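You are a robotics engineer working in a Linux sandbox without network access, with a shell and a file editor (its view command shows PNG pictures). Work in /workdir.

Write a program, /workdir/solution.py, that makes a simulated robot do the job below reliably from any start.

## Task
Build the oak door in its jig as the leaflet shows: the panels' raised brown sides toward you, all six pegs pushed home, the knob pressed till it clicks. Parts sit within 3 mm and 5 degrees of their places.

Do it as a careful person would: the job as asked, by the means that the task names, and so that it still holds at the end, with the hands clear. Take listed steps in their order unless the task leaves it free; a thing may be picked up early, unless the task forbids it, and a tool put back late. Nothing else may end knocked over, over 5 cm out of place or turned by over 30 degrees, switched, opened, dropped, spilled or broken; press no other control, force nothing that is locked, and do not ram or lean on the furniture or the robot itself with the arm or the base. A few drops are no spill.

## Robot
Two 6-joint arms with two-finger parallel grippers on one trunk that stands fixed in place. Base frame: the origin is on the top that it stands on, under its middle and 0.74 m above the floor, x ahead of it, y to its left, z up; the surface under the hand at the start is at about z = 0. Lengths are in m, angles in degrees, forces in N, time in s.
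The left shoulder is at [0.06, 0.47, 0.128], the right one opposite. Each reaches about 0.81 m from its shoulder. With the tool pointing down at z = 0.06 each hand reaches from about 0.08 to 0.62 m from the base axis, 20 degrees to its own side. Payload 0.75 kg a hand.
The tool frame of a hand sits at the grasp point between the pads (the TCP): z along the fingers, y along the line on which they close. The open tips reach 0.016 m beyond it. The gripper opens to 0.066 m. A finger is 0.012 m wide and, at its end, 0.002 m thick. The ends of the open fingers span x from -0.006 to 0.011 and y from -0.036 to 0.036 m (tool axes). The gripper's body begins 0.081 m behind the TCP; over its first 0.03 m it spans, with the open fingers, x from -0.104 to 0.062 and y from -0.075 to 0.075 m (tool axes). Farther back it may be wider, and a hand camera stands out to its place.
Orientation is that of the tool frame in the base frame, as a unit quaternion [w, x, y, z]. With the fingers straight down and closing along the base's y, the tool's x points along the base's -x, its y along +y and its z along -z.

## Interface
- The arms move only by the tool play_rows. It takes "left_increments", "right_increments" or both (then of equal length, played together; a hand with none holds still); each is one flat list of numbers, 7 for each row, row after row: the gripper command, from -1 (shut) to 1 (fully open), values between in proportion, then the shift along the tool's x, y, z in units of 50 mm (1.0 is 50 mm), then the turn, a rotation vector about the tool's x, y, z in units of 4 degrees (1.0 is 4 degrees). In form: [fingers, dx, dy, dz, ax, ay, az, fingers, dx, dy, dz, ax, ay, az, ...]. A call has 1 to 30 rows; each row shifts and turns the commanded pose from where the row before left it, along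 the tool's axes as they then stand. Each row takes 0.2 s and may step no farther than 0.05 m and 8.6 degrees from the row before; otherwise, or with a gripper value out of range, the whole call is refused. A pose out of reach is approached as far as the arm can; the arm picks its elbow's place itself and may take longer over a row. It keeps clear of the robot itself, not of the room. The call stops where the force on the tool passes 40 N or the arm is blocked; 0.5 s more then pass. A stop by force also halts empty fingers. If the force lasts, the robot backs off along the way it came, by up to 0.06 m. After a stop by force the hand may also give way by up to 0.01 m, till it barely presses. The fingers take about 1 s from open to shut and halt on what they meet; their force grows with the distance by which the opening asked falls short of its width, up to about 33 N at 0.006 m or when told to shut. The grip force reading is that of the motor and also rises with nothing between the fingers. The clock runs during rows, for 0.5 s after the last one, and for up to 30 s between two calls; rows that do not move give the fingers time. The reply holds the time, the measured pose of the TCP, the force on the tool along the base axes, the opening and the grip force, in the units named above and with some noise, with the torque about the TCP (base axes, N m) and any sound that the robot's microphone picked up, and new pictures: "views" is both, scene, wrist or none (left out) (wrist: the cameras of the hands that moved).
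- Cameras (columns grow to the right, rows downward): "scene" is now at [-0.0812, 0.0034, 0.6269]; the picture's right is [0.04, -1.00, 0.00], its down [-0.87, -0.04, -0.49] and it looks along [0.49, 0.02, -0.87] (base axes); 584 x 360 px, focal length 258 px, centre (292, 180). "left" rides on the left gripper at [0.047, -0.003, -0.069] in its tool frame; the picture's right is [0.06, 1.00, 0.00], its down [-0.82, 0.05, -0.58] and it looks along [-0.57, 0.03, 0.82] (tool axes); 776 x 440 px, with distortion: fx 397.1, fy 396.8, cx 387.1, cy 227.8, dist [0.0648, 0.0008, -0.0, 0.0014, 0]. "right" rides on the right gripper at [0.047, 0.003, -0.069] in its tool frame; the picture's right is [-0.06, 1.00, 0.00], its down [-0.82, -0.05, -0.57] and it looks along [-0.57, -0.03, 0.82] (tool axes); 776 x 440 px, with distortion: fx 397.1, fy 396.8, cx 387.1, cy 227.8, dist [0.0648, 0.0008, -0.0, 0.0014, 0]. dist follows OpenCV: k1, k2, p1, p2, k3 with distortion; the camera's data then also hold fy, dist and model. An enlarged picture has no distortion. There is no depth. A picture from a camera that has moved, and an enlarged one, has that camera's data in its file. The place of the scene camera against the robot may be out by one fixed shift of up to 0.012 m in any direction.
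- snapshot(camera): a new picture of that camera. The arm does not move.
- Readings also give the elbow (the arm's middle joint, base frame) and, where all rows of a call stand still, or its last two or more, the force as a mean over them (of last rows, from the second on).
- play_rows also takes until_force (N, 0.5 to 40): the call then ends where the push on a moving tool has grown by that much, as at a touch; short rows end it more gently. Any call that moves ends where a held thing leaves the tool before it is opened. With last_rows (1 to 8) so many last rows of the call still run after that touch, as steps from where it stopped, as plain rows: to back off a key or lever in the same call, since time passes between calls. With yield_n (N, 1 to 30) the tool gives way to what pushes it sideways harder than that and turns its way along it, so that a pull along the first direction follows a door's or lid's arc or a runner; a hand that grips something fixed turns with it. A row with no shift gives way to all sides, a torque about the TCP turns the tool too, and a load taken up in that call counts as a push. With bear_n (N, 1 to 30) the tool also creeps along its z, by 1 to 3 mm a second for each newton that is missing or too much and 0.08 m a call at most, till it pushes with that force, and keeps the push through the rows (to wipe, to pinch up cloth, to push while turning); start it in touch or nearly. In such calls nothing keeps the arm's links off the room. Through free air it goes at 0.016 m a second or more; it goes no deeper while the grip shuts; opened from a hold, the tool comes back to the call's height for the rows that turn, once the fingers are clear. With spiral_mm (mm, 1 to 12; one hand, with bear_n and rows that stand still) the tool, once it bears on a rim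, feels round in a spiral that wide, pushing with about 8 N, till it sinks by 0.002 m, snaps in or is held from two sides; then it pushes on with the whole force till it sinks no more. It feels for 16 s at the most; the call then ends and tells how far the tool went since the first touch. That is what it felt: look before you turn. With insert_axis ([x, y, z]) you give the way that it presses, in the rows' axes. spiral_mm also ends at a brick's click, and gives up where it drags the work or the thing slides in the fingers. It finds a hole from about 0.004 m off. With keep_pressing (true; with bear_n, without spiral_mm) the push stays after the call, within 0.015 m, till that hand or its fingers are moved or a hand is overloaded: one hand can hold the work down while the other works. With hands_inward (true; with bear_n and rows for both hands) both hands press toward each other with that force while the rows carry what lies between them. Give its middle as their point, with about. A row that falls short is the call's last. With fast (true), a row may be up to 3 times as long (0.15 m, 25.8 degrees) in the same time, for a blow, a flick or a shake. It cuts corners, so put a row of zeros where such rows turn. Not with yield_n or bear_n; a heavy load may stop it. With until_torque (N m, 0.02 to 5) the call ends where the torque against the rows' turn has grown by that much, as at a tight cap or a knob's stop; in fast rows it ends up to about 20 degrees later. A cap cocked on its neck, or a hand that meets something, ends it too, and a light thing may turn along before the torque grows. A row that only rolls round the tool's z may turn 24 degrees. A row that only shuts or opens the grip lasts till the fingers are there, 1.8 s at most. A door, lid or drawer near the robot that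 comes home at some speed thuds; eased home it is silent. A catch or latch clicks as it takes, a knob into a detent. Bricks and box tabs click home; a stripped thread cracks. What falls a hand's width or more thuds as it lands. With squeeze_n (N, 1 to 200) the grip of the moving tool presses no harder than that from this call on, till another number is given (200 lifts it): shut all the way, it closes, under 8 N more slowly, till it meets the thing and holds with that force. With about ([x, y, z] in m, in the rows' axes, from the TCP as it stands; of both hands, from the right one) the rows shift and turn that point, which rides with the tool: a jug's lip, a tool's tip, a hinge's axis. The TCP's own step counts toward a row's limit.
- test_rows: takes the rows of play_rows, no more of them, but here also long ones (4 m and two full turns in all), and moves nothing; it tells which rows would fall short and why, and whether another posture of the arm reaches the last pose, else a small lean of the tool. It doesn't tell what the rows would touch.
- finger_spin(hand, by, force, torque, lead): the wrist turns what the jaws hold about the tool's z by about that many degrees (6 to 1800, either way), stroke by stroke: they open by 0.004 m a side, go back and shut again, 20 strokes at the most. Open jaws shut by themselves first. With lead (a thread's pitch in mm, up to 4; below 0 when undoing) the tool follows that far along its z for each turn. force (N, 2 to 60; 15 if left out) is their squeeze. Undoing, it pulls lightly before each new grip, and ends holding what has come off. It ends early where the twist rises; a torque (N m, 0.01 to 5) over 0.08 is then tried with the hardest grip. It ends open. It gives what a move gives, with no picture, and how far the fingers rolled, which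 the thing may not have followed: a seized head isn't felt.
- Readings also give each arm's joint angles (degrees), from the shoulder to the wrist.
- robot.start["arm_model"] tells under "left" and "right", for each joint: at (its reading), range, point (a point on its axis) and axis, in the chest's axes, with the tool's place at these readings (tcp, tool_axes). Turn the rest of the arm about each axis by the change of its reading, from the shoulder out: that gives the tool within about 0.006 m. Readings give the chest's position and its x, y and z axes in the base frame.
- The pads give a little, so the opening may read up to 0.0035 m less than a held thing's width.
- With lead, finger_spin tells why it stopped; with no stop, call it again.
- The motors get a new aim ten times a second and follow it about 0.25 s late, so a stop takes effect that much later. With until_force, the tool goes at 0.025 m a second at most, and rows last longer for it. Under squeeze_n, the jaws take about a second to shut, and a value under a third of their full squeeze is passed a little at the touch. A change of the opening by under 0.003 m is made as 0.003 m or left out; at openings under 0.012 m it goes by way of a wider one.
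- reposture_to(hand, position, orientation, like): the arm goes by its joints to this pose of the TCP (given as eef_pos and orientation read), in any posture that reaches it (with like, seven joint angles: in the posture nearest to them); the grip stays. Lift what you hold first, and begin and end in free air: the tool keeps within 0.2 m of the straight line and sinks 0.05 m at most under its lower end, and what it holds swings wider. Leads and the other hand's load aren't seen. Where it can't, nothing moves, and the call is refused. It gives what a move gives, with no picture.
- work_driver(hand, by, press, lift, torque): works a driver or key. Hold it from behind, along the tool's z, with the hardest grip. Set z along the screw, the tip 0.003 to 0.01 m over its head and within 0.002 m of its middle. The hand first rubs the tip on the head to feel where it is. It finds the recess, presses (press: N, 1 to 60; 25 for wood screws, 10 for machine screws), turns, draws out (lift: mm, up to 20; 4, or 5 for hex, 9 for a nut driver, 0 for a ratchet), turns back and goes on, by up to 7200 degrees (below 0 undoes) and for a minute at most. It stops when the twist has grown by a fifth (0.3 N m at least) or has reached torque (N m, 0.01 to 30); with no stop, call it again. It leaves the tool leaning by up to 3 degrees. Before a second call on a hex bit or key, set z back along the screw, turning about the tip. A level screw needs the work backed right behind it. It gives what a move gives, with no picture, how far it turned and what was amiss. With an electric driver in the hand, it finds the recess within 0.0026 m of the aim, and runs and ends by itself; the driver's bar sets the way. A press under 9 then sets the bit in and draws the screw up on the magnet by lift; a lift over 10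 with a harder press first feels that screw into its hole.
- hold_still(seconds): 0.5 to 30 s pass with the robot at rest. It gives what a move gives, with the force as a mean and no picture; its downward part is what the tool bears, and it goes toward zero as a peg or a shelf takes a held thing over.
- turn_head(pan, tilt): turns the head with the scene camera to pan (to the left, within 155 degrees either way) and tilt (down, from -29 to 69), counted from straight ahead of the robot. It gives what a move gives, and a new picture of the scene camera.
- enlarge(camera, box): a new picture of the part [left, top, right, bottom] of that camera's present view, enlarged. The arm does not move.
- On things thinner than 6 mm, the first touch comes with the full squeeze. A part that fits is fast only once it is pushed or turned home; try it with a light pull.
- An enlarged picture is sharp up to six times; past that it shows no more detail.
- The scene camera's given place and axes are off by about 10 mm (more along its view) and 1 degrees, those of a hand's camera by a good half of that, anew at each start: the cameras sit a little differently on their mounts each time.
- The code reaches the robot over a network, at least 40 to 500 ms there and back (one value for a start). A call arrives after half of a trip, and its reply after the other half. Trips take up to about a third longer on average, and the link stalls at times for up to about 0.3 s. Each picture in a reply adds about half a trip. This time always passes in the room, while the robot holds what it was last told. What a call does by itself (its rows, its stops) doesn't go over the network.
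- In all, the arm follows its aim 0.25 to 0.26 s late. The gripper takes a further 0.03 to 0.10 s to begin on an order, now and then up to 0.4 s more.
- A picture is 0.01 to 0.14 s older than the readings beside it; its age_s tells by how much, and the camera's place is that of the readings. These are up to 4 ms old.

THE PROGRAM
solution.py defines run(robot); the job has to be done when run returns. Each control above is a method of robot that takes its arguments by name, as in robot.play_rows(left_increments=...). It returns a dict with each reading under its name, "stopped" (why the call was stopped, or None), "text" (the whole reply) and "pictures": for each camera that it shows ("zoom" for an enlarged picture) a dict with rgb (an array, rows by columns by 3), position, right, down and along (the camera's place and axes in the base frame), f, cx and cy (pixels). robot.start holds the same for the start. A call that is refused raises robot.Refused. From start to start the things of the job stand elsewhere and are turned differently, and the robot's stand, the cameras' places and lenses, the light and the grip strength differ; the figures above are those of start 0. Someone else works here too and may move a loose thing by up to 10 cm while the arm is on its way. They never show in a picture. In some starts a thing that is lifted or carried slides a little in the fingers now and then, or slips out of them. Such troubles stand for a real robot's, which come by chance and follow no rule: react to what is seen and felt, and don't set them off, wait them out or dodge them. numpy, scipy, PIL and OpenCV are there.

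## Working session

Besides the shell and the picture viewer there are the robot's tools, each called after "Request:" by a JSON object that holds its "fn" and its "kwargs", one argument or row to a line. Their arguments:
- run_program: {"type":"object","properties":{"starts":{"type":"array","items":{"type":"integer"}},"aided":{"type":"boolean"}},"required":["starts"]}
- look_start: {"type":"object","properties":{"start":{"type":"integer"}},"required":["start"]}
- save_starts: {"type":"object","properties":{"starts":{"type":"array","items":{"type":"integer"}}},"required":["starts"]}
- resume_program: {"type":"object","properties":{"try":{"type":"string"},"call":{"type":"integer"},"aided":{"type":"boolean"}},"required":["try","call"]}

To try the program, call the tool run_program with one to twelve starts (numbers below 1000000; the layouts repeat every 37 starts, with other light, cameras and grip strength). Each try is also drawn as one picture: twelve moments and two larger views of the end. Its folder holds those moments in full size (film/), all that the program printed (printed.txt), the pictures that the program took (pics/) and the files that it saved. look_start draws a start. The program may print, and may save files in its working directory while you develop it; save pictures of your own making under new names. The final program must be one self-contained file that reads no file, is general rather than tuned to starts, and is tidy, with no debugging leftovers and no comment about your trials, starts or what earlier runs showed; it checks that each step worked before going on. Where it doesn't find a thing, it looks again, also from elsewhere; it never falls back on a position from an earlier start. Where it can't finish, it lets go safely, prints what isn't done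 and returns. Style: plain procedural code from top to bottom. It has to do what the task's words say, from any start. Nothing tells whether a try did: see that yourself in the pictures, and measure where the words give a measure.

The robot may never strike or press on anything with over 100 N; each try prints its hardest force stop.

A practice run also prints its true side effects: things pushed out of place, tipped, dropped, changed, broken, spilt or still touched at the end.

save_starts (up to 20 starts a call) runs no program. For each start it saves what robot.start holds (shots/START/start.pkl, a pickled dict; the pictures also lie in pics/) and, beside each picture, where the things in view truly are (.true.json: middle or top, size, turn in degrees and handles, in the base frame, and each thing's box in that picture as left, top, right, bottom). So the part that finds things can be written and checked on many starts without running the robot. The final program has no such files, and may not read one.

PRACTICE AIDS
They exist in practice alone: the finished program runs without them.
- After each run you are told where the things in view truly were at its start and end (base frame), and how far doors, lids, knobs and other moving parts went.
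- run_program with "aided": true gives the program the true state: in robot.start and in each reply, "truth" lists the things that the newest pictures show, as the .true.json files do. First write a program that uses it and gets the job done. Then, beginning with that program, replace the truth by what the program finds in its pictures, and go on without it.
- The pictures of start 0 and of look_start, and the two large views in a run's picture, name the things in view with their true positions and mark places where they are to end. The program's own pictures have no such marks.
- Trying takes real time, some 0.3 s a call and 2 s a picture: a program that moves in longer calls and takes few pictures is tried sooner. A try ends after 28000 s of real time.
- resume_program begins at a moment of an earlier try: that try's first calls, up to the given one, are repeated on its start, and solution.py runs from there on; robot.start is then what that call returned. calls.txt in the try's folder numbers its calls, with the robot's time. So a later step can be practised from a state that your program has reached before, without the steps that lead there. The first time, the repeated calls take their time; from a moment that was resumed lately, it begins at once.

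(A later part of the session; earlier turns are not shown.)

```bash
cd /workdir && cat src/l_grip.py src/m_take.py
```

```text
# ---------------------------------------------------------------- choosing grips
# A grip is a pose of the tool in a part's axes. A seat is where a part is to go, and the straight way into it.

TIP, EYE = np.array([3.4, 0, 16.5]) * MM, np.array([47, 0, -69]) * MM
ROLLS = [pose(rotation=rot(EX * angle * DEG)) for angle in range(0, 360, 15)]


def grips_at(middle, closing, angles, beyond, width, opening, worth=0.0):
    """Grips that close along that axis on the middle (mm), with the tips beyond it; angle 0 points down the part's z."""
    zero = -EZ if closing != 2 else EY
    grips = []
    for angle in angles:
        along = rot(np.eye(3)[closing] * angle * DEG) @ zero
        for sign in (1, -1):
            G = frame((0, 0, 0), sign * np.eye(3)[closing], along)
            G[:3, 3] = np.array(middle) * MM + beyond * MM * along - G[:3, :3] @ TIP
            grips.append(Record(pose=G, closing=closing, middle=np.array(middle) * MM, width=width * MM, opening=opening * MM,
                                worth=worth))
    return grips


def grips_of(kind):
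    round_about, grips = range(0, 360, 15), []
    if kind == "rail":
        for z in (-45, -30, -15, 0, 15, 30, 45):
            worth = -(z / 36) ** 2
            for angles, beyond in (((75, 90, 105, 255, 270, 285), 6), ((45, 60, 120, 135, 225, 240, 300, 315), 4.6)):
                grips += grips_at((0, 0, z), 1, angles, beyond, 45, 66, worth)
            grips += grips_at((0, 0, z), 1, (15, 30, 150, 165, 195, 210, 330, 345), 8, 45, 66, worth - 0.3)
            grips += grips_at((0, 0, z), 1, (45, 60, 75, 90, 105, 120, 135, 225, 240, 255, 270, 285, 300, 315), 1.5, 45, 55, worth - 1)
            grips += grips_at((0, 0, z), 0, round_about, 8, 19, 40, worth)
            for side in (-1, 1):
                grips += grips_at((0, 11 * side, z), 0, np.arange(-45, 46, 15) - 90 * side, 3, 19, 29, worth - 0.7)
        for z in (-77, 77):
            grips += grips_at((0, 0, z), 1, [side * angle for side in (-1, 1) for angle in range(45, 136, 15)], 3.5, 27, 40, -2.8)
            grips += grips_at((0, 0, z), 0, round_about, 6, 7, 20, -2.8)
    if kind == "stile":
        for y in (-60, -45, -30, -15, 0, 15, 30, 45, 60):
            grips += grips_at((0, y, 5), 0, range(-50, 51, 10), 7, 19, 40, -(y / 35) ** 2)
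            grips += grips_at((0, y, 11), 0, range(-45, 46, 15), 3, 19, 29, -0.7 - (y / 35) ** 2)
            grips += grips_at((0, y, -5), 0, range(135, 226, 15), 7, 19, 40, -(y / 35) ** 2)
            grips += grips_at((0, y, 0), 2, (45, 60, 90, 120, 135, 225, 240, 270, 300, 315), 5, 45, 66, -1 - (y / 35) ** 2)
    if kind == "panel":
        for y in (-27, -14, 0, 14, 27):
            grips += grips_at((-1.9, y, 35), 0, range(-80, 81, 8), 6, 14.2, 36, -abs(y) / 60)
    if kind == "peg":
        grips += grips_at((-10, 0, 0), 1, range(7, -91, -8), 3.5, 15, 30)
        grips += grips_at((-6.5, 0, 0), 1, (15, 23, 31), 3.5, 15, 26, -0.3)
        grips += grips_at((-16, 0, 0), 1, (-4, 0, 4, 8, 13), 3.5, 15, 26, -1.0)
    if kind == "knob":
        grips += grips_at((-17.8, 0, 0), 1, range(15, -91, -8), 4.5, 26.2, 42)
    return grips


GRIPS = {kind: grips_of(kind) for kind in ("rail", "stile", "panel", "peg", "knob")}
POKES = grips_at((0, 0, 0), 1, range(-34, -83, -12), 0, 0, 0)


def likenesses(part):
    """The turns of a part, in its own axes, that its grips don't cover and that leave it looking the same."""
    return ROLLS if is_round(part) else [np.eye(4)]


def seat_of(name, poses, axis, stages, worth=0.0, mates=(), play=0.0):
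    """stages: how far (mm) before home the part is clear of all, first meets its mates, and is safely caught by them.

    play: how far the mates give way along the axis before they bear."""
    clear, depth, caught = np.array(stages) * MM
    return Record(name=name, poses=poses, axis=axis, clear=clear, depth=depth, caught=caught, worth=worth, mates=list(mates), play=play)


def ease(arm, q):
    """0 where the arm moves freely at this posture, and less toward its joints' ends, its full stretch and a straight wrist."""
    return -(max(0, 1 - joint_room(q) / (20 * DEG)) ** 2 + max(0, (STRETCHED - q[2]) / (25 * DEG) + 0.8) ** 2
             + max(0, 1 - (q[4] - JOINT_LOW[4]) / (25 * DEG)) ** 2)


def stations(arm, poses):
    """The joint sets at these tool poses, if straight ways lead from each to the next."""
    sets = []
    for T in poses:
        q = posture(arm.build, T, 3 * DEG)
        if q is None or (sets and np.abs(q - sets[-1]).max() > 70 * DEG):
            return None
        sets.append(q)
    return sets


def backed(T, by):
    return T @ pose((0, 0, -by))


def stand_off(part):
    return 0.06 if part.kind == "panel" else 0.045


def way_out(cell, part):
    """The shift that takes the part clear of what it lies on or in."""
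    T = place(part)
    boxes = boxes_of([t for t in scene_of(cell) if t is not part])
    if is_round(part):
        shank = np.arange(0, part.shape.high[0], MM)
        buried = shank[box_gaps(boxes, apply(T, np.outer(shank, EX)), 0.02) < -1.5 * MM]
        if len(buried):
            return -T[:3, 0] * (part.shape.high[0] - buried[0] + 0.0065)
    points, best = apply(T, part.skin), None
    for side in [np.zeros(3)] + [rot_z(a * DEG) @ EX * lean for lean in (0.35, 0.9) for a in range(0, 360, 45)]:
        heights = np.r_[2, 5, 9, 14, 20, 27, 35, 45, 56, np.arange(70, 70 if side.any() else 190, 15)] * MM
        gaps = np.array([box_gaps(boxes, points + unit(EZ + side) * h, 0.02) for h in heights])
        clear = np.flatnonzero((gaps.min(1) > 0.008) & (heights > 0.025))
        k = clear[0] if len(clear) else 8
        sunk = (np.minimum(box_gaps(boxes, points, 0.02), 0) - gaps[:k + 1]).max()
        merit = -max(sunk, 0.3 * MM) / MM - 0.3 * norm(side) + min(gaps[k].min(), 0.008) / 0.008 - heights[k] / 0.2
        if best is None or merit > best[0]:
            best = merit, unit(EZ + side) * heights[k]
    return best[1]


def hand_spaces(cell, arm, part, at, spare):
    """For each opening that the part's grips use: the space with the part at that pose."""
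    other = other_arm(cell, arm)
    things = [t for t in scene_of(cell) + (other.parts if travel(other.q, PARK[other.hand]) < 0.05 else []) if t is not part]
    things.append(thing(part.name, part.shape, at))
    things += [t for t in cell.ghosts if norm(place(t)[:3, 3] - at[:3, 3]) > 0.01]
    return {g.opening: space_of(arm, things, min(g.opening, g.width + spare))
            for g in {g.opening: g for g in part.grips}.values()}


def approach_merit(arm, space, T, back, shift, graze=0.0):
    """How good it is to come straight to the tool pose from behind, and to move from it by the shift; or None.

    graze: by how much the hand's margins may be cut into, at a heavy cost."""
    sets = stations(arm, [backed(T, back), T, shifted(T, shift)])
    if sets is None:
        return None
    room = clearance(space, sets[1], 0.07)
    if room < 1.2 * MM - graze:
        return None
    around = min(clearance(space, q, 0.07) for q in (sets[0], sets[2], (sets[0] + sets[1]) / 2, (sets[1] + sets[2]) / 2))
    cut = max(1.2 * MM - room, 1.5 * MM - around)
    if cut > graze:
        return None
    return (min(room, 0.005) / 0.008 - (max(0.0, 0.006 - around) / 0.004) ** 2 + min(ease(arm, q) for q in sets)
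            - (cut > 0) * (1.5 + cut / MM))


def takings(cell, arm, part, at, shift, grips):
    """For each of the grips (by index) that can take the part from the pose: its merit and the part's pose to use."""
    spaces, found = hand_spaces(cell, arm, part, at, 1.0), {}
    for k in grips:
        g = part.grips[k]
        for S in likenesses(part):
            T = at @ S @ g.pose
            merit = approach_merit(arm, spaces[g.opening], T, stand_off(part), shift, 2.5 * MM) if T[2, 2] < 0.3 else None
            if merit is not None:
                merit += g.worth - 0.8 * abs(T[2, 1])
                if k not in found or merit > found[k].merit:
                    found[k] = Record(merit=merit, likeness=S)
    return found


def puttings(cell, arm, part, seats, grips):
    """For each of the grips (by index) that can put the part into a seat: its merit, that seat and the part's pose."""
    found = {}
    for seat in seats:
        for P in seat.poses:
            spaces = hand_spaces(cell, arm, part, P, 0.01)
            for k in grips:
                g = part.grips[k]
                for S in likenesses(part):
                    T = P @ S @ g.pose
                    shift = -seat.axis * seat.clear
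                    merit = approach_merit(arm, spaces[g.opening], T, stand_off(part) * 0.7, shift) if T[2, 2] < 0.3 else None
                    if merit is not None:
                        merit += seat.worth + g.worth + seat_worth(part, seat, P @ S, T)
                        if k not in found or merit > found[k].merit:
                            found[k] = Record(merit=merit, seat=seat, pose=P @ S)
    return found


def seat_worth(part, seat, P, T):
    """A rail is best held low and with the camera above the fingers, and a peg so that its head doesn't hide its tip."""
    if part.kind == "rail" and seat.name != "table":
        return -(apply(T, TIP)[2] - P[2, 3]) / 0.04 + T[2, 0]
    if seat.name == "hole":
        sight = unit(P[:3, 3] - apply(T, EYE))
        return -(max(0.0, 40 - math.acos(sight @ seat.axis) / DEG) / 18) ** 2
    return 0.0


def best_poke(cell, part):
    """The arm, and its tool's pose, with which the edge of the shut fingertips best bears on a round part that is home."""
    back, axis, found = apply(part.home, part.shape.low * EX), part.seat.axis, []
    for arm in [arm for arm in cell.arms.values() if arm.load is None]:
        space = space_for(cell, arm, [part], 0.0)
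        for S, g in itertools.product(ROLLS[::2], POKES):
            T = S @ g.pose
            T = shifted(T, back - apply(T, TIP + 4 * MM * np.sign(T[:3, 0] @ axis) * EX))
            merit = approach_merit(arm, space, T, 0.01, -0.025 * axis) if T[2, 2] < 0.1 else None
            if merit is not None:
                found.append(Record(merit=merit + T[:3, 2] @ axis, arm=arm, pose=T, point=back))
    return max(found, key=lambda poke: poke.merit, default=None)


def direct_plans(cell, part, seats):
    """For each arm: the grips that take the part from where it is, and those that put it into a seat."""
    part.grips, holder = list(GRIPS[part.kind]), holder_of(cell, part)
    if holder:
        part.grips.append(Record(**{**vars(holder.hold), "pose": inv(part.local), "worth": 0.0}))
        takes = {holder.hand: {len(part.grips) - 1: Record(merit=1.0, likeness=np.eye(4))}, OTHER[holder.hand]: {}}
    else:
        shift = way_out(cell, part)
        takes = {hand: takings(cell, arm, part, place(part), shift, range(len(part.grips))) for hand, arm in cell.arms.items()}
    return takes, {hand: puttings(cell, arm, part, seats, range(len(part.grips))) for hand, arm in cell.arms.items()}


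def holder_of(cell, part):
    return next((arm for arm in cell.arms.values() if arm.load is part), None)


def best_pair(takes, puts):
    """The best of the grips that are in both: its merit and index."""
    return max([(take.merit + puts[k].merit, k) for k, take in takes.items() if k in puts], default=(-np.inf, None))


def best_few(found, count):
    """The best half of that many grips, and as many others spread over the rest."""
    order = sorted(found, key=lambda k: -found[k].merit)
    rest = order[count // 2:]
    return order[:count // 2] + rest[::max(1, 2 * len(rest) // count)]


def table_seats(cell, part, count):
    """Random free places on the table where the part can rest."""
    faces = {"rail": [rot_y(90 * DEG), rot_y(-90 * DEG), rot(EX * 90 * DEG), rot(EX * -90 * DEG)],
             "stile": [np.eye(3)]}.get(part.kind, [np.eye(3)])
    boxes = boxes_of([t for t in scene_of(cell) + cell.ghosts if t is not part])
    seats = []
    for _ in range(count * 30):
        face = cell.random.integers(len(faces))
        R = rot_z(cell.random.uniform(0, 2 * math.pi)) @ faces[face]
        P = pose((cell.random.uniform(0.1, 0.55), cell.random.normal() * 0.17, -(part.skin @ R[2]).min()), R)
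        if box_gaps(boxes, apply(P, part.skin) * (1, 1, 0) + 0.02 * EZ, 0.03).min() > 0.018:
            seats.append(seat_of("table", [P], -EZ, (27, 0, 0), -0.5 * (face > 1)))
            if len(seats) == count:
                break
    return seats


def table_plan(cell, part, takes, puts):
    """The best way to lay the part down where a hand can take it on to its seat; failing that, just to lay it down."""
    best = None
    for seat in table_seats(cell, part, 120):
        P = seat.poses[0]
        onward = max(best_pair(takings(cell, arm, part, P, 0.03 * EZ, best_few(puts[hand], 12)), puts[hand])[0]
                     for hand, arm in cell.arms.items())
        onward = max(onward, -9 - 5 * norm(P[:2, 3] - (0.25, 0)))
        for hand, arm in cell.arms.items():
            if best is None or onward + 1.4 > best.merit:
                lays = puttings(cell, arm, part, [seat], best_few(takes[hand], 16))
                merit, k = best_pair(takes[hand], lays)
                if k is not None and (best is None or merit + onward > best.merit):
                    best = Record(merit=merit + onward, arm=arm, grip=part.grips[k], take=takes[hand][k], put=lays[k], meeting=None)
    return best


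def hands_apart(first, second):
    """The least gap between the hands of two grips, open or shut, as either backs off."""
    palm = boxes_of([thing("palm", PALM, pose(EZ))])
    own, balls = [np.vstack([hand_balls(g.width), hand_balls(g.opening)]) for g in (first, second)]
    gaps = []
    for A, B in ((first.pose, second.pose), (backed(first.pose, 0.03), second.pose), (first.pose, backed(second.pose, 0.03))):
        points = apply(inv(A) @ B, balls[:, :3])
        gaps += [(norm_rows(points[:, None] - own[:, :3]) - own[:, 3] - balls[:, 3:]).min(),
                 (box_gaps(palm, points + EZ, 0.1) - balls[:, 3]).min()]
    return min(gaps)


def passing_plan(cell, part, takes, puts):
    """The best way to pass the part in the air from a hand that can take it to one that can seat it."""
    grips, best = part.grips, None
    pairs = sorted(((takes[hand][a].merit + puts[OTHER[hand]][b].merit, hand, a, b) for hand in HANDS
                    for a in best_few(takes[hand], 80) for b in best_few(puts[OTHER[hand]], 24)), reverse=True)
    pairs = itertools.islice((p for p in pairs if hands_apart(grips[p[2]], grips[p[3]]) > 0.006), 25)
    things = [t for t in scene_of(cell) if t is not part]
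    for merit, hand, a, b in pairs:
        giver, taker = cell.arms[hand], cell.arms[OTHER[hand]]
        for _ in range(60):
            P = pose(cell.random.uniform((0.2, -0.15, 0.25), (0.45, 0.15, 0.38)),
                     rot(cell.random.normal(size=3) * cell.random.choice([0.25, 1.0])))
            sets = [stations(arm, [P @ g.pose, backed(P @ g.pose, stand_off(part))]) for arm, g in ((giver, grips[a]), (taker, grips[b]))]
            if None in sets:
                continue
            total = merit + min(ease(giver, q) for pair in sets for q in pair) - 0.3 * norm(rotvec(P))
            if best is not None and total < best.merit:
                continue
            held = apply(inv(grips[a].pose), part.skin)
            limbs = [limb_balls(chain(arm.build, pair[0])[1]) for arm, pair in zip((giver, taker), sets)]
            if (all(clearance(space_of(arm, things, OPEN, held if arm is giver else None), q) > 0.03
                    for arm, pair in zip((giver, taker), sets) for q in pair)
                    and norm_rows(limbs[0][:, None, :3] - limbs[1][:, :3]).min() > 0.14):
                best = Record(merit=total, arm=giver, grip=grips[a], take=takes[hand][a], meeting=P, second=grips[b],
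                              put=puts[taker.hand][b])
    return best


# ---------------------------------------------------------------- taking a part and carrying it

def fit_part(cell, part, views, spread):
    """Fit the part near where it is thought to be. Gives how well the views then bear it out, from 0 to 1."""
    size = norm(part.shape.high - part.shape.low)
    before = part.local
    spread = spread * ((1, 1, 1, 0, 1, 1) if is_round(part) else 1)
    swing = spread[:3].max() + spread[3:].max() * min(size, 0.12) / 4
    reach = int(np.clip(max(2 * swing * v.f / norm(place(v.camera)[:3, 3] - place(part)[:3, 3]) for v in views), 8, 70))
    result = fit(views, [part], scene_of(cell), [(part, spread)], (reach, 20, 8, 4) if reach > 36 else (reach, 8, 4),
                 3 if is_round(part) else 6)
    log("  fit", part.name, round(result.overall, 2), round(result.weakest, 2), result.total, mm(gap(before, part.local)), "sd", mm(np.sqrt(np.diag(result.covariance))))
    return min(result.overall, 0.35 + result.weakest) if result.total >= 20 else 0.0


def locate(cell, part, views, close, wide):
    """Fit the part within the close spread and, where that doesn't convince, the wide one. Unless made out, it stays put."""
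    before = part.local
    best = fit_part(cell, part, views, close), part.local
    if best[0] < (0.5 if is_round(part) else 0.6):
        part.local = before
        fit_part(cell, part, views, wide)
        second = fit_part(cell, part, views, close), part.local
        best = second if second[0] > best[0] + 0.08 else best
    part.local = best[1] if best[0] > 0.42 else before
    return best[0] > 0.42


def best_fit(cell, part, views, starts, spread):
    """Fit the part from each of the poses on, and keep the best. Unless made out, it stays put."""
    best = 0.42, place(part), False
    for T in starts:
        if best[0] < 0.88:
            put(part, T)
            best = max(best, (fit_part(cell, part, views, spread), place(part), True), key=lambda fitted: fitted[0])
    put(part, best[1])
    return best[2]


def refit(cell, part, views, shift, turn):
    """Locate a resting part, which is least likely to be off in height."""
    upright = np.abs(place(part)[2, :3]) > 0.9
    return locate(cell, part, views, *[slack(np.where(upright, shift / 3, shift) * k, turn * k) for k in (1, 2.5)])


def hold_slack(arm, shift, turn):
    """How far the load may have moved in the fingers: hardly along their line, and mostly round it."""
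    along = np.arange(3) == arm.hold.closing
    return slack(np.where(along, min(shift / 2.5, 0.8), shift), np.where(along, turn, min(turn / 2.5, 1.6)))


def unload(arm, lost):
    part, arm.load = arm.load, None
    if part and part.parent is arm.tool:
        attach(part, None)
        part.lost, part.rest = lost, part.rest if lost else place(part)


def holds(arm):
    return abs(arm.opening - arm.hold.width + 1.0 * MM) < 4.5 * MM


def check_hold(arm):
    if arm.load and not holds(arm):
        name = arm.load.name
        unload(arm, True)
        raise Setback("the %s is not between the fingers" % name)


def head_zoom(part):
    return {"stile": 2.0, "rail": 3.3, "panel": 3.0}.get(part.kind, 6.0)


def sight_load(cell, arm, mates=None, shift=2.0, turn=4.0, nose=None):
    """Find the load in the hand; with mates, as it lies against them and the fixtures, and most closely at its nose."""
    check_hold(arm)
    part, views = arm.load, [look(cell, arm)]
    if not is_round(part):
        views.append(head_look(cell, place(part)[:3, 3] - 0.04 * EZ, head_zoom(part)) if nose is None
                     else head_look(cell, nose, 1.5 * head_zoom(part)))
    seen = locate(cell, part, views, hold_slack(arm, shift, turn), hold_slack(arm, 7, 14))
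    if seen and mates is not None:
        W = arm.wrist.local
        free = [(arm.wrist, slack(0.6, 0.15)), (part, hold_slack(arm, 0.8, 1.5))]
        fit(views, [part] + mates + cell.fixtures, scene_of(cell), free, (5, 4), 5)
        T = place(part)
        log("  wrist", mm(gap(W, arm.wrist.local)))
        arm.wrist.local = W
        put(part, T)
    snap(views, cell)
    return seen


def shut_on(cell, arm, part, g):
    set_fingers(cell, arm, 0)
    log("  shut", arm.opening / MM)
    arm.hold = g
    if not holds(arm):
        part.lost = holder_of(cell, part) is None
        let_go(cell, arm, part, g.opening)
        raise Setback("the fingers don't get hold of the %s" % part.name)
    T = inv(place(arm.tool)) @ place(part)
    line = T[:3, g.closing] * np.sign(T[1, g.closing])
    middle = apply(T, g.middle)
    T = shifted(turned_about(T, middle, np.cross(line, EY)), -middle[1] * EY)
    arm.load, part.parent, part.local, part.steady = part, arm.tool, T, False


def reach_in(cell, arm, part, g, likeness):
    """Bring the open fingers round the part, looking at it on the way."""
    arm.grip, expected = 2 * g.opening / OPEN - 1, place(part)
    goal = posture(arm.build, backed(expected @ likeness @ g.pose, stand_off(part)))
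    if goal is None:
        raise Setback("the %s is out of reach" % part.name)
    travel_to(cell, arm, goal)
    for back in (stand_off(part), 0.02, 0):
        if back < stand_off(part):
            T = backed(place(part) @ likeness @ g.pose, back)
            slide(cell, arm, T, free=back > 0)
            home_in(cell, arm, T, apply(T, TIP), miss_weights(0.04), 1.5 * MM, 2)
        views = [look(cell, arm)] + ([head_look(cell, place(part)[:3, 3], head_zoom(part))] if part.kind == "panel" else [])
        seen = refit(cell, part, views, *((2.5, 2.5) if back == stand_off(part) else (1.0, 1.0)))
        astray = norm(gap(place(arm.tool), backed(place(part) @ likeness @ g.pose, back))[:3]) > (0.012 if back else 0.004)
        if astray or not seen:
            snap(views, cell)
            part.lost = not seen and holder_of(cell, part) is None
            if apart(part, expected, place(part)) < 0.005:
                arm.barred.append(arm.q)
            slide(cell, arm, backed(place(arm.tool), stand_off(part) - back), free=False)
            raise Setback("the fingers don't find the %s where it was" % part.name)
    snap(views, cell)
    log("  at grip", mm(gap(place(arm.tool), place(part) @ likeness @ g.pose)))


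def take(cell, arm, part, g, likeness, share=1.0):
    """Grip the part and bring it that share of its way out; where it won't come, put it back."""
    part.rest = place(part)
    reach_in(cell, arm, part, g, likeness)
    put(part, place(part) @ likeness)
    shift = way_out(cell, part) * share
    shut_on(cell, arm, part, g)
    begin, short = place(arm.tool), 0.0
    for _ in range(2):
        short = slide(cell, arm, shifted(begin, shift), 0.008, free=False, boost=short)
        if (shift - gap(begin, place(arm.tool))[:3]) @ unit(shift) < (8 if shift[2] > 0.01 else 4) * MM:
            return sight_load(cell, arm)
    arm.barred.append(arm.q)
    slide(cell, arm, begin, 0.006, free=False)
    let_go(cell, arm, part)
    raise Setback("the %s won't come out" % part.name)


def draw_forward(cell, part):
    """Draw a peg partly out of its rack, which gives the fingers room for other grips. Tells whether that could be done."""
    shift = way_out(cell, part)
    if part.kind != "peg" or norm(shift * (1, 1, 0)) < 0.024:
        return False
    found = [(taking, arm, part.grips[k]) for arm in cell.arms.values()
             for k, taking in takings(cell, arm, part, place(part), 0.38 * shift, range(len(part.grips))).items()]
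    if found:
        taking, arm, g = max(found, key=lambda choice: choice[0].merit)
        take(cell, arm, part, g, taking.likeness, 0.38)
        let_go(cell, arm, part)
        refit(cell, part, [look(cell, arm)], 2, 3)
    return bool(found)


def tool_for(arm, P):
    """The tool's pose at which its load is at P."""
    return P @ inv(arm.load.local)


def carry_to(cell, arm, P, mates=None):
    goal = posture(arm.build, tool_for(arm, P))
    if goal is None:
        raise Setback("the %s can't be brought to its place with this hold" % arm.load.name)
    travel_to(cell, arm, goal)
    if not sight_load(cell, arm, mates):
        raise Setback("the %s can't be made out in the hand" % arm.load.name)


def let_go(cell, arm, part, opening=None):
    """Open the fingers, just a little unless told otherwise, and draw them back."""
    set_fingers(cell, arm, opening or min(arm.hold.opening, arm.hold.width + 0.01))
    unload(arm, False)
    slide(cell, arm, backed(place(arm.tool), stand_off(part) * 0.7), free=False)


def lay_down(cell, arm, P):
    part = arm.load
    carry_to(cell, arm, shifted(P, 0.025 * EZ))
    slide(cell, arm, tool_for(arm, shifted(P, 0.004 * EZ)), 0.008)
    slide(cell, arm, tool_for(arm, shifted(P, -0.001 * EZ)), 0.003, free=False)
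    let_go(cell, arm, part)
    put(part, P)
    view = look(cell, arm)
    part.lost = not refit(cell, part, [view], 3, 5)
    snap([view], cell)


def pass_on(cell, giver, plan):
    part, taker = giver.load, other_arm(cell, giver)
    carry_to(cell, giver, plan.meeting)
    reach_in(cell, taker, part, plan.second, np.eye(4))
    shut_on(cell, taker, part, plan.second)
    set_fingers(cell, giver, giver.hold.opening)
    giver.load = None
    slide(cell, giver, backed(place(giver.tool), stand_off(part)), free=False)
    park(cell, giver)
    sight_load(cell, taker)


def best_plan(cell, part, seats):
    """The best way to get the part toward a seat: straight there, or by way of the table or the other hand."""
    takes, puts = direct_plans(cell, part, seats)
    (merit, k), hand = max(((best_pair(takes[hand], puts[hand]), hand) for hand in HANDS), key=lambda pair: pair[0][0])
    plans = []
    if k is not None:
        plans.append(Record(merit=merit + 2, arm=cell.arms[hand], grip=part.grips[k], take=takes[hand][k], put=puts[hand][k], meeting=None))
    if merit < max([p.merit for found in puts.values() for p in found.values()], default=0) - 1.2:
        plans.append(None if part.kind == "panel" else table_plan(cell, part, takes, puts))
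        plans.append(passing_plan(cell, part, takes, puts) if part.kind in ("panel", "stile") else None)
    return max((p for p in plans if p), key=lambda p: p.merit, default=None)


def carry_out(cell, part, plan):
    """Gives the arm that then holds the part, if it is not laid down."""
    log("PLAN", part.name, plan.arm.hand, plan.put.seat.name, plan.meeting is not None, plan.merit, "grip", plan.grip.closing, plan.grip.middle / MM, "tool z", (plan.put.pose @ plan.grip.pose)[:3, 2])
    if plan.arm.load is not part:
        take(cell, plan.arm, part, plan.grip, plan.take.likeness)
    if plan.meeting is not None:
        pass_on(cell, plan.arm, plan)
    elif plan.put.seat.name == "table":
        lay_down(cell, plan.arm, plan.put.pose)
    return holder_of(cell, part)


def park_free_arms(cell):
    for arm in cell.arms.values():
        if arm.load is None:
            park(cell, arm)
```

```bash
cd /workdir && cat src/n_seat.py src/k_seek.py
```

```text
# ---------------------------------------------------------------- putting a part into its seat

def nose_of(part, P, axis):
    """The middle of the part's leading end."""
    return P[:3, 3] + axis * (part.skin @ P[:3, :3].T @ axis).max()


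def way_left(part, seat, P):
    return float((P[:3, 3] - place(part)[:3, 3]) @ seat.axis)


def most_left(part, seat, P):
    """The way that the part's farthest point has left to go."""
    return float(((apply(P, part.skin) - apply(place(part), part.skin)) @ seat.axis).max())


def seat_weights(part, seat):
    return miss_weights({"stile": 0.12, "panel": 0.06}.get(part.kind, 0.04), seat.axis)


def line_up(cell, arm, seat, P, left):
    """Bring the load onto the line into its seat, that far from home."""
    part, start = arm.load, shifted(P, -seat.axis * left)
    nose, farther = nose_of(part, start, seat.axis), way_left(part, seat, P) - left
    via = tool_for(arm, shifted(start, -seat.axis * (farther - 0.003))) if farther > 0.006 else None
    slide(cell, arm, tool_for(arm, start), 0.008, via is not None, via)
    sight_load(cell, arm, seat.mates, 1.0, 2.0, nose)
    if left > seat.depth:
        home_in(cell, arm, tool_for(arm, start), nose, seat_weights(part, seat), 0.8 * MM, 3)
    log(" lined up", mm(gap(start, place(arm.load))))


def sink(cell, arm, seat, P):
    """Step the load toward home till it is there, or two steps in a row hardly gain."""
    part, boost = arm.load, None
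    for _ in range(40):
        left = way_left(part, seat, P)
        step = min(0.004 if seat.depth - left < 0.012 else 0.011 if part.kind == "panel" else 0.006, left + 0.002)
        aim = shifted(P, seat.axis * (step - left))
        q = step_toward(arm, tool_for(arm, aim), nose_of(part, aim, seat.axis), seat_weights(part, seat))
        short = follow(cell, arm, [q], 0.006, False, 0.0 if boost is None else boost)
        check_hold(arm)
        gain = left - way_left(part, seat, P)
        log(" sink", (left - gain) / MM, mm(gap(P, place(part))), "F", arm.force)
        if left - gain < 0.5 * MM or (gain < 0.3 * step and (boost is not None or left - gain < 2.5 * MM)):
            break
        boost = short if gain < 0.3 * step else None
    relax(cell, arm)


def drooped(P, seat, left):
    """How a peg hangs in its hole with that way left to go."""
    return shifted(turned_about(shifted(P, -seat.axis * left), P[:3, 3], -EY * (1.5 * DEG + 7 * left)), -0.3 * MM * EZ)


def seated_fit(cell, part, views):
    """Look how a part that is let go lies in its seat. Gives the way that it has left to go, or None."""
    seat, P = part.seat, part.home
    along, step = np.abs(seat.axis @ P[:3, :3]) > 0.9, gap(P, place(part))
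    starts = [nudged(P, step * k) for k in np.linspace(0, 1, int(np.clip(most_left(part, seat, P) / 0.004 + 1.3, 1, 5)))]
    if is_round(part):
        starts = [drooped(P, seat, left * MM) for left in sorted((0, 4, 8, 12, 16), key=lambda left: abs(left * MM + step[:3] @ seat.axis))]
    seen = best_fit(cell, part, views, starts, slack(np.where(along, 2.5, 0.8), 2.0 if is_round(part) else 1.2))
    snap(views, cell)
    log(" seated", part.name, seen, mm(gap(P, place(part))))
    return (way_left if is_round(part) else most_left)(part, seat, P) if seen else None


def seat_views(cell, arm, part):
    return [look(cell, arm), head_look(cell, part.home[:3, 3], head_zoom(part))]


def ease_home(cell, arm, seat, P):
    """Lower a part that slides home; where it binds, loosen the fingers so that its own weight sets it right."""
    part, g = arm.load, arm.hold
    left = hover = seat.depth + (4 if part.kind == "panel" else 2.5) * MM
    asides = iter((0, 0, 2, -2, 0, 4, -4, 0))
    for attempt in range(8):
        if left == hover:
            aim = shifted(P, P[:3, 0] * next(asides) * MM)
        line_up(cell, arm, seat, aim, left)
        sink(cell, arm, seat, aim)
        sight_load(cell, arm, seat.mates, 1.5, 3.0)
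        left = most_left(part, seat, P)
        off = norm(np.cross(nose_of(part, place(part), seat.axis) - nose_of(part, P, seat.axis), seat.axis))
        log(" stopped", left / MM, off / MM)
        if left < seat.caught and off < 5 * MM:
            set_fingers(cell, arm, g.width + 0.003)
            unload(arm, False)
            left = seated_fit(cell, part, seat_views(cell, arm, part))
            if left is None or left < 2 * MM:
                return
            shut_on(cell, arm, part, g)
        left = hover if left > seat.depth - 0.012 or attempt % 3 == 2 else left + 0.006
    raise Setback("the %s won't go home" % part.name)


def left_in_hole(cell, arm, seat, P):
    """The way that a peg or the knob in the hand has left into its hole, and how far the door leans under it."""
    stile, views = seat.mates[0], [wrist_view(cell, arm)]
    above = head_look(cell, place(stile)[:3, 3], head_zoom(stile))
    upright, foot = place(stile), apply(door_axes(cell), 0.015 * EZ)
    starts = [turned_about(upright, foot, EY * lean / 0.155) for lean in np.arange(0.75 * seat.play, -MM, -0.0045)]
    put(stile, starts[0])
    best_fit(cell, stile, views + [above], starts, slack((2.5, 0.5, 0.3), (0.1, 1.0, 0.8)))
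    locate(cell, arm.load, views, hold_slack(arm, 1.5, 3), hold_slack(arm, 5, 10))
    snap(views + [above], cell)
    leaning = place(stile) @ inv(upright) @ P
    put(stile, upright)
    log(" in hole", mm(gap(leaning, place(arm.load))), "lean", mm(gap(P, leaning)))
    return way_left(arm.load, seat, leaning), gap(P, leaning)[:3] @ seat.axis


def feed_load(cell, arm, seat, P, most, feel=False):
    """Feed the load toward P with up to that force, and the door with it as far as it leans."""
    goal = shifted(P, seat.axis * (seat.play + 2 * MM))
    aim = cell, arm, tool_for(arm, goal), nose_of(arm.load, goal, seat.axis), seat.axis
    if feel:
        feel_round(*aim)
    feed(*aim, most)
    check_hold(arm)


def start_in_hole(cell, arm, seat, P):
    """Feed a peg or the knob into its hole, feeling round for it if need be, and let the door come upright again."""
    part = arm.load
    for aside, up in ((0, 0), (0, 1.6), (0, -1.6), (0, 0), (1.6, 0.5), (-1.6, 0.5), (0, 3), (0, -3)):
        aim = shifted(P, (0, aside * MM, up * MM + 0.11 * seat.play))
        aim = turned_about(aim, aim[:3, 3] + 0.6 * seat.depth * seat.axis, EY * 3 * seat.play)
        line_up(cell, arm, seat, aim, seat.depth + 2.5 * MM)
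        for feel in (False, True):
            feed_load(cell, arm, seat, aim, (3 if part is cell.knob else 9) + 3 * feel, feel)
            left, lean = left_in_hole(cell, arm, seat, P)
            if left < seat.caught:
                if part is cell.knob and not cell.clicks:
                    feed_load(cell, arm, seat, aim, 24)
                slide(cell, arm, shifted(place(arm.tool), -seat.axis * 0.8 * lean), 0.003, free=False)
                return
    raise Setback("the %s won't go into its hole" % part.name)


def check_home(cell, arm, part):
    """Look whether a part that is let go is home. The knob is when it has clicked."""
    left = seated_fit(cell, part, seat_views(cell, arm, part))
    near = left is not None and left < (2.5 if not is_round(part) else 2.0 if part.pokes else 1.0) * MM
    part.done = part.steady = cell.clicks > 0 if part is cell.knob else near
    part.lost = left is None and not part.done


def enter_seat(cell, arm, seat, P):
    """Take the load to its seat, put it in and let go; failing that, draw it out again."""
    part = arm.load
    part.seat, part.home, part.pokes, cell.clicks = seat, P, 0, 0
    carry_to(cell, arm, shifted(P, -seat.axis * seat.clear), seat.mates)
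    try:
        (start_in_hole if is_round(part) else ease_home)(cell, arm, seat, P)
    except Setback:
        check_hold(arm)
        if not (part is cell.knob and cell.clicks):
            if arm.load:
                slide(cell, arm, shifted(place(arm.tool), -seat.axis * (seat.clear - way_left(part, seat, P))), 0.008, free=False)
            raise
    let_go(cell, arm, part)
    check_home(cell, arm, part)
    if not (part.done or is_round(part)):
        raise Setback("the %s is not home" % part.name)


def caught_in_hole(cell, part):
    if not is_round(part) or part.home is None or holder_of(cell, part):
        return False
    off = gap(place(part), part.home)[:3]
    return norm(np.cross(off, part.seat.axis)) < 5 * MM and off @ part.seat.axis < part.seat.caught + 4 * MM


def press_home(cell, part, poke):
    """Push a peg or the knob home with the shut fingertips, harder at each try."""
    arm, seat = poke.arm, part.seat
    before, beyond = -seat.axis * (max(0.0, way_left(part, seat, part.home)) + 0.008), seat.axis * (seat.play + 3 * MM)
    part.pokes += 1
    set_fingers(cell, arm, 0)
    travel_to(cell, arm, posture(arm.build, shifted(poke.pose, -0.025 * seat.axis)))
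    look(cell, arm)
    slide(cell, arm, shifted(poke.pose, before), 0.006)
    home_in(cell, arm, shifted(poke.pose, before), poke.point + before, miss_weights(0.02, seat.axis), 1.2 * MM, 3)
    feed(cell, arm, shifted(poke.pose, beyond), poke.point + beyond, seat.axis, (24 if part is cell.knob else 12) + 6 * part.pokes)
    slide(cell, arm, shifted(poke.pose, -0.025 * seat.axis), 0.004, free=False)
    set_fingers(cell, arm, 0.02)
    check_home(cell, arm, part)


def seat_part(cell, part, seats):
    for _ in range(8):
        park_free_arms(cell)
        if part.lost:
            raise Setback("the %s has moved" % part.name)
        poke = best_poke(cell, part) if caught_in_hole(cell, part) and part.pokes < 3 else None
        plan = None if poke else best_plan(cell, part, seats)
        if poke:
            press_home(cell, part, poke)
        elif plan:
            arm = carry_out(cell, part, plan)
            if arm:
                enter_seat(cell, arm, plan.put.seat, plan.put.pose)
        elif not draw_forward(cell, part):
            break
        if part.done:
            return
    raise Setback("no hand can bring the %s to its place" % part.name)


# ---------------------------------------------------------------- seeking a part that lies anywhere
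# Tints are given against the table's: least and most brightness, and the two colour differences.

NOWHERE = pose((0, 0, -1))
HALF_TURNS = [pose(rotation=rot(axis * math.pi)) for axis in (EX, EY, EZ)]
TINTS = [(TABLE, -0.7, 0.3, 0, 0), (OAK, -0.35, 0.45, 0.27, -0.06), (OAK, 0.35, 0.9, 0.12, -0.13), (PINE, -0.3, 0.6, 0.26, 0.1),
         (PINE, 0.45, 0.8, 0.1, 0.08), (BOARD, -0.2, 0.4, 0.33, 0.16), (BURL, -0.25, 0.3, 0.43, 0.12),
         (WALNUT, -1.0, -0.25, 0.38, 0.1), (BRASS, -0.5, 0.5, 0.42, 0.33), (BLACK, -3, -0.6, 0.14, -0.09)]
WORK_LOW, WORK_HIGH = np.array([-0.06, -0.74, 0.0]), np.array([0.72, 0.74, 0.2])
LOOKS_LIKE = {"rail": (OAK,), "stile": (OAK,), "panel": (OAK, BURL, WALNUT, BOARD), "peg": (WALNUT, BURL), "knob": (BRASS,)}


def traces_in(view, things, kind):
    """Where the view shows the kind's colours, where the known things don't account for them, and the things' range."""
    width, height = view.size
    pixels = np.array(np.meshgrid(np.arange(1, width, 3), np.arange(1, height, 3))).transpose(1, 2, 0)
    eye = place(view.camera)[:3, 3]
    rays = rays_through(view, pixels.reshape(-1, 2))
    reach, material, _, _ = cast(eye, rays, things + view.blockers)
    ground = eye + rays * reach[:, None]
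    material = np.where(np.any((ground < WORK_LOW - 0.01) | (ground > WORK_HIGH + 0.2 * EZ), axis=1), PAPER, material)
    reach, material = (cv2.resize(a.reshape(pixels.shape[:2]).astype(np.float32), None, fx=3, fy=3,
                                  interpolation=cv2.INTER_NEAREST) for a in (reach, material))
    reach, material = (np.pad(a, ((0, 3), (0, 3)), "edge")[:height, :width] for a in (reach, material))
    logs = np.log(cv2.GaussianBlur(view.image, (0, 0), 1.0) + 6)
    tint = np.stack([logs.mean(2), logs[..., 0] - logs[..., 1], logs[..., 1] - logs[..., 2]], -1)
    green = (material == TABLE) & (tint[..., 1] < -0.02)
    tint -= np.median(tint[green], 0) if green.sum() > 500 else (4.87, -0.1, 0.16)
    misses = [(0.5 * (tint[..., 0] - np.clip(tint[..., 0], low, high))) ** 2 + (tint[..., 1] - u) ** 2 + (1.4 * (tint[..., 2] - v)) ** 2
              for _, low, high, u, v in TINTS]
    shown = np.isin(np.array([t[0] for t in TINTS])[np.argmin(misses, 0)], LOOKS_LIKE[kind]).astype(np.uint8)
    shown = cv2.morphologyEx(shown, cv2.MORPH_OPEN, np.ones((3, 3), np.uint8))
    alike = np.isin(material, LOOKS_LIKE[kind] + (BLACK, PAPER) + (() if kind in ("rail", "stile") else (BOARD, BURL, BRASS)))
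    fresh = shown & (1 - cv2.dilate(alike.astype(np.uint8), np.ones((9, 9), np.uint8)))
    closed = cv2.morphologyEx(shown, cv2.MORPH_CLOSE, np.ones((7, 7), np.uint8))
    return Record(view=view, fresh=fresh, bare=misses[0] < 0.07 ** 2, reach=cv2.erode(reach, np.ones((5, 5), np.uint8)),
                  outside=cv2.distanceTransform(1 - closed, cv2.DIST_L2, 3))


def trace_values(traces, points):
    """For each point: how far the views put it outside the colours, how many show it fresh and how many show it at all."""
    against, fresh, shown = np.zeros((3, len(points)), np.float32)
    open_ones = np.arange(len(points))
    for t in traces:
        p = points[open_ones]
        pixels, depth = project(t.view, p)
        inside = np.flatnonzero(in_picture(t.view, pixels, depth))
        x, y = np.rint(pixels[inside]).astype(int).T
        seen = norm_rows(p[inside] - place(t.view.camera)[:3, 3]) < t.reach[y, x] + 0.006
        k, x, y = open_ones[inside[seen]], x[seen], y[seen]
        against[k] += np.minimum(t.outside[y, x] * depth[inside[seen]] / t.view.f / 0.015, 1) * 0.6
        fresh[k] += t.fresh[y, x]
        shown[k] += 1
        open_ones = open_ones[against[open_ones] < 1]
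    return np.minimum(against, 1), fresh * (against < 1), shown


def grid_points(low, high, step):
    axes = [np.arange(a + step / 2, b, step) for a, b in zip(low, high)]
    return np.stack(np.meshgrid(*axes, indexing="ij"), -1).reshape(-1, 3), np.array([len(a) for a in axes])


def lying_turns(part, random, count):
    """Random turns, half of them with one of the part's axes upright."""
    turns = Rotation.random(count, random_state=random).as_matrix()
    level = np.array([R for R in Rotation.create_group("O").as_matrix() if part.kind != "stile" or abs(R[2, 1]) < 0.5])
    spins = Rotation.from_rotvec(random.uniform(0, 2 * math.pi, (count // 2, 1)) * EZ).as_matrix()
    turns[:count // 2] = spins @ level[random.integers(len(level), size=count // 2)]
    return turns


def likely_poses(part, traces, things, low, high, count):
    """The distinct poses within the box at which the part best keeps inside the colours."""
    extent = part.shape.high - part.shape.low
    size = norm(extent)
    step = 0.004 if size > 0.1 else 0.002
    low, high = np.maximum(low - size / 2, WORK_LOW), np.minimum(high + size / 2, WORK_HIGH + 0.1 * EZ * (size > 0.3))
    grid, sides = grid_points(low, high, step)
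    against, fresh, _ = trace_values(traces, grid)
    cost = against + 0.3 * np.exp(-fresh / 1.5)
    near = np.flatnonzero(against < 1)
    for chunk in np.array_split(near, 1 + len(near) // 4000):
        cost[chunk] += np.clip(-box_gaps(boxes_of(things), grid[chunk], 0.004) / 0.006, 0, 1) if len(chunk) else 0
    seeds = grid[(cost < 0.3) & (fresh >= min(2, fresh.max()))]
    if len(seeds) < 10:
        return []
    cost = np.pad(cost.reshape(sides), 1, constant_values=1.3)
    random = np.random.default_rng(3)
    points = surface_points(part.shape, size / 12)
    points = points[random.permutation(len(points))[:70]]
    points = points - np.sign(points) * 0.7 * MM

    def costs(turns, middles):
        at = ((points @ turns.transpose(0, 2, 1) + middles[:, None] - low) / step + 1).astype(int).clip(0, sides + 1)
        return cost[at[..., 0], at[..., 1], at[..., 2]].mean(1)

    turns, middles = lying_turns(part, random, 12000), seeds[random.integers(len(seeds), size=12000)]
    middles[:3000, 2] = -(points @ turns[:3000].transpose(0, 2, 1))[..., 2].min(1) + MM
    best = costs(turns, middles)
    for kept, rounds, shake in ((2000, 8, 0.05), (700, 20, 0.025), (300, 40, 0.012)):
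        order = np.argsort(best)[:kept]
        turns, middles, best = turns[order], middles[order], best[order]
        for _ in range(rounds):
            spin = random.normal(size=(kept, 3)) * shake * np.where(extent == extent.max(), 8, 2)
            scale = random.uniform(0.2, 1.2, (kept, 1))
            tried = turns @ Rotation.from_rotvec(spin * scale).as_matrix(), middles + random.normal(size=(kept, 3)) * shake * size * scale
            now = costs(*tried)
            better = now < best
            turns[better], middles[better], best[better] = tried[0][better], tried[1][better], now[better]
    found = []
    for k in np.argsort(best):
        T = pose(middles[k], turns[k])
        if best[k] < 0.45 and len(found) < count and all(apart(part, T, U) > size / 18 for U, _ in found):
            found.append((T, best[k]))
    return found


def apart(part, A, B):
    """How far the corners of the part's box at one pose are from the nearest ones at the other."""
    corners = np.array(corners_of(*zip(part.shape.low, part.shape.high)))
    if is_round(part):
        return norm_rows(apply(A, corners * EX) - apply(B, corners * EX)).max()
    return norm_rows(apply(A, corners)[:, None] - apply(B, corners)).min(1).max()


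def best_views(part, things, views, count, least=3):
    seen = [len(edge_samples(v, [part], things, 14).owner) for v in views]
    return [views[k] for k in np.argsort(seen)[::-1][:count] if seen[k] >= least]


def judge(cell, part, T, views, traces):
    """Fit the part from that pose on. Gives the fit, with the pose and how well edges and colours bear it out."""
    extent = part.shape.high - part.shape.low
    spread = np.array([0, 8, 8]) if is_round(part) else np.where(extent == extent.max(), 10, 3)
    put(part, T)
    chosen = best_views(part, scene_of(cell), views, 4)
    fit(chosen, [part], scene_of(cell), [(part, slack(3, spread))], (14, 8), 4 if is_round(part) else 9)
    result = fit(chosen, [part], scene_of(cell), [(part, slack(2, spread / 2))], (4,), 3 if is_round(part) else 6)
    against, fresh, _ = trace_values([t for t in traces if any(t.view is v for v in chosen)], apply(place(part), part.skin * 0.9))
    ranges = [norm(place(view.camera)[:3, 3] - place(part)[:3, 3]) for view in chosen]
    result.pose, result.checked = place(part), len(chosen) >= 2 and (min(ranges) < 0.4 or not is_round(part))
    result.merit = (result.overall * min(1, result.total / (50 if is_round(part) else 150)) - against.mean()
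                    - max(0, 0.6 - (fresh > 0).mean()))
    if is_round(part):
        afloat = box_gaps(boxes_of([t for t in scene_of(cell) if t is not part]), apply(place(part), part.skin), 0.03).min()
        result.merit -= 0.3 * np.clip(afloat / 0.005 - 0.6, 0, 1)
    return result


def seek(cell, part, views, traces, spot):
    """The best fit of the part round that spot of the table, or None."""
    others = [t for t in scene_of(cell) if t is not part]
    poses = likely_poses(part, traces, others, spot - 0.04, spot + (0.04, 0.04, 0.1), 7)
    best = max((judge(cell, part, T, views, traces) for T, _ in poses), key=lambda r: r.merit, default=None)
    if best and part.kind in ("stile", "panel"):
        turned = [best] + [judge(cell, part, best.pose @ S, views, traces) for S in HALF_TURNS]
        best = max(turned, key=lambda r: r.total * (r.merit - best.merit + 0.3))
    return best


def peaks(heap, least, count):
    """The places of the highest heaps in a map of the table, as indices."""
    found = []
    for _ in range(count):
        soft = cv2.GaussianBlur(heap, (0, 0), 2.5)
        i, j = np.unravel_index(soft.argmax(), soft.shape)
        if soft[i, j] > least:
            found.append((i, j))
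        heap[max(0, i - 9):i + 10, max(0, j - 9):j + 10] = 0
    return found


def on_table(traces, floor):
    """Which points of a grid at the table's height lie within the rows and columns in which bare table shows."""
    bare = np.any([values_at(t.view, t.bare, floor) for t in traces], 0)
    spans = [bare.mean(axis) > 0.12 for axis in (1, 0)]
    return np.outer(*[np.maximum.accumulate(s) & np.maximum.accumulate(s[::-1])[::-1] for s in spans])


def trace_spots(cell, part, traces):
    """Places near the table where fresh colour gathers, and places that no view shows; the largest first."""
    step = 0.008 if part.mass > 0.03 else 0.005
    grid, sides = grid_points(WORK_LOW, WORK_HIGH * (1, 1, 0.3), step)
    against, fresh, shown = (a.reshape(sides) for a in trace_values(traces, grid))
    floor = grid.reshape(*sides, 3)[:, :, 1]
    boxes = boxes_of([t for t in scene_of(cell) if t is not part])
    vacant = np.array([box_gaps(boxes, row, 0.01) > 0.004 for row in floor])
    within = np.min([norm_rows(floor - arm.build.base[:3, 3]) for arm in cell.arms.values()], 0) < 0.62
    within &= on_table(traces, floor * (1, 1, 0))
    heap = ((against < 0.15) * np.minimum(fresh, 3)).max(2) * within
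    hidden = (shown[:, :, 1] == 0) & vacant & within
    return ([floor[at] for at in peaks(heap.astype(np.float32), 0.12 if part.mass > 0.03 else 0.05, 6)],
            [floor[at] for at in peaks(hidden.astype(np.float32), 0.1, 30)])


def find_loose(cell, part, views, near=None, guesses=()):
    """Find the part anywhere, in these views and as many more as it takes. near: where it was last; guesses: likely poses."""
    looked = []
    guesses = [T for T in guesses if all(apart(part, T, place(other)) > 0.012 for other in cell.parts if other is not part)]
    for _ in range(14):
        traces = [traces_in(v, [t for t in scene_of(cell) if t is not part], part.kind) for v in views]
        spots, hidden = trace_spots(cell, part, traces)
        if near is not None:
            spots.sort(key=lambda spot: norm((spot - near)[:2]) > 0.2)
            hidden.sort(key=lambda spot: norm((spot - near)[:2]))
        doubtful = []
        for T, spot in [(T, T[:3, 3]) for T in guesses] + [(None, spot) for spot in spots]:
            result = seek(cell, part, views, traces, spot) if T is None else judge(cell, part, T, views, traces)
            log("seek", part.name, spot / MM, result and (result.pose[:3, 3] / MM).round(), result and (round(result.merit, 2), round(result.weakest, 2), result.total, result.checked))
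            if result and result.merit > (0.5 if is_round(part) else 0.62) and result.checked:
                put(part, result.pose)
                return True
            doubtful.append((-1 if not result else result.merit if result.checked or T is None else 0.3, len(doubtful), spot))
        put(part, NOWHERE)
        doubtful = [d for d in sorted(doubtful, reverse=True) if sum(norm(d[2] - p) < 0.05 for p in looked) < 1 + (d[0] > 0.3)]
        hidden = [spot for spot in hidden if all(norm(spot - p) > 0.05 for p in looked)]
        places = [d[2] for d in doubtful if d[0] > 0.1] + hidden[:1] + [d[2] for d in doubtful]
        if not places:
            break
        looked.append(places[0])
        views += look_round(cell, places[0] + np.array(corners_of((-0.04, 0, 0.04), (-0.04, 0, 0.04), [0.002])), views, 2)
    return False


def groove_signs(cell, rail, views):
    """For each narrow side of the rail: how many samples of a groove's edges should show, and how many do."""
    trial = thing(rail.name, RAILS[-1, 1], place(rail))
    things = [t for t in scene_of(cell) if t is not rail] + [trial]
    counts = np.zeros((2, 2))
    for view in views:
        samples = edge_samples(view, [trial], things, 4)
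        if not len(samples.owner):
            continue
        own = trial.shape.points[samples.index]
        mirrored = project(view, apply(place(trial), own * (-1, 1, 1)))[0]
        wide = np.abs(((mirrored - samples.pixels) * samples.across).sum(1)) > 4.5
        lips = (np.abs(np.abs(own[:, 0]) - 3.8 * MM) < 1e-5) & (np.abs(own[:, 1]) > 22 * MM) & (np.abs(own[:, 2]) < 58 * MM) & wide
        samples.faint[:] = True
        score, offset = edge_profiles(samples, 4)
        support = (score * (np.abs(offset) < 1.6)).max(1) > 0.15
        for i, side in enumerate((-1, 1)):
            k = lips & (own[:, 1] * side > 0)
            counts[i] += k.sum(), support[k].sum()
    return counts


def read_grooves(cell, rails, views):
    """Give each rail its grooves, looking at the narrow sides that the views leave in doubt."""
    tried = []
    for _ in range(9):
        odds = []
        for rail in rails:
            count, shown = groove_signs(cell, rail, views).T
            odds.append(np.minimum(count, 60) / 60 * np.clip((shown / np.maximum(count, 1) - 0.55) / 0.25, -1, 1))
        doubles = 1 - sum(len(rail.grooves) == 2 for rail in cell.rails if all(rail is not r for r in rails))
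        cases = sorted(((sum(o[i] * (1 if side in grooves else -1) for o, grooves in zip(odds, case) for i, side in enumerate((-1, 1))), case)
                        for case in itertools.product(((-1,), (1,), (-1, 1)), repeat=len(rails))
                        if sum(len(grooves) == 2 for grooves in case) == doubles), reverse=True)
        for rail, grooves in zip(rails, cases[0][1]):
            rail.grooves, rail.shape = grooves, RAILS[grooves]
        log("grooves", np.array(odds).ravel(), cases[0])
        if len(cases) == 1 or cases[0][0] - cases[1][0] > 1.2:
            return True
        doubts = [(tried.count((k, side)) + abs(o[i]), k, side) for k, o in enumerate(odds) for i, side in enumerate((-1, 1))
                  if any((side in cases[0][1][k]) != (side in case[k]) for merit, case in cases if merit > cases[0][0] - 1.2)
                  and place(rails[k])[2, 1] * side > -0.5 and tried.count((k, side)) < 2]
        if not doubts:
            break
        _, k, side = min(doubts)
        tried.append((k, side))
        T = place(rails[k])
        for view in look_round(cell, apply(T, corners_of((-0.004, 0.004), [0.024 * side], np.linspace(-0.05, 0.05, 5))), views, 1, T[:3, 1] * side):
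            fit([view], [rails[k]], scene_of(cell), [(view.camera, slack(1, 0.2))], (14, 4))
            views.append(view)
    return False
```

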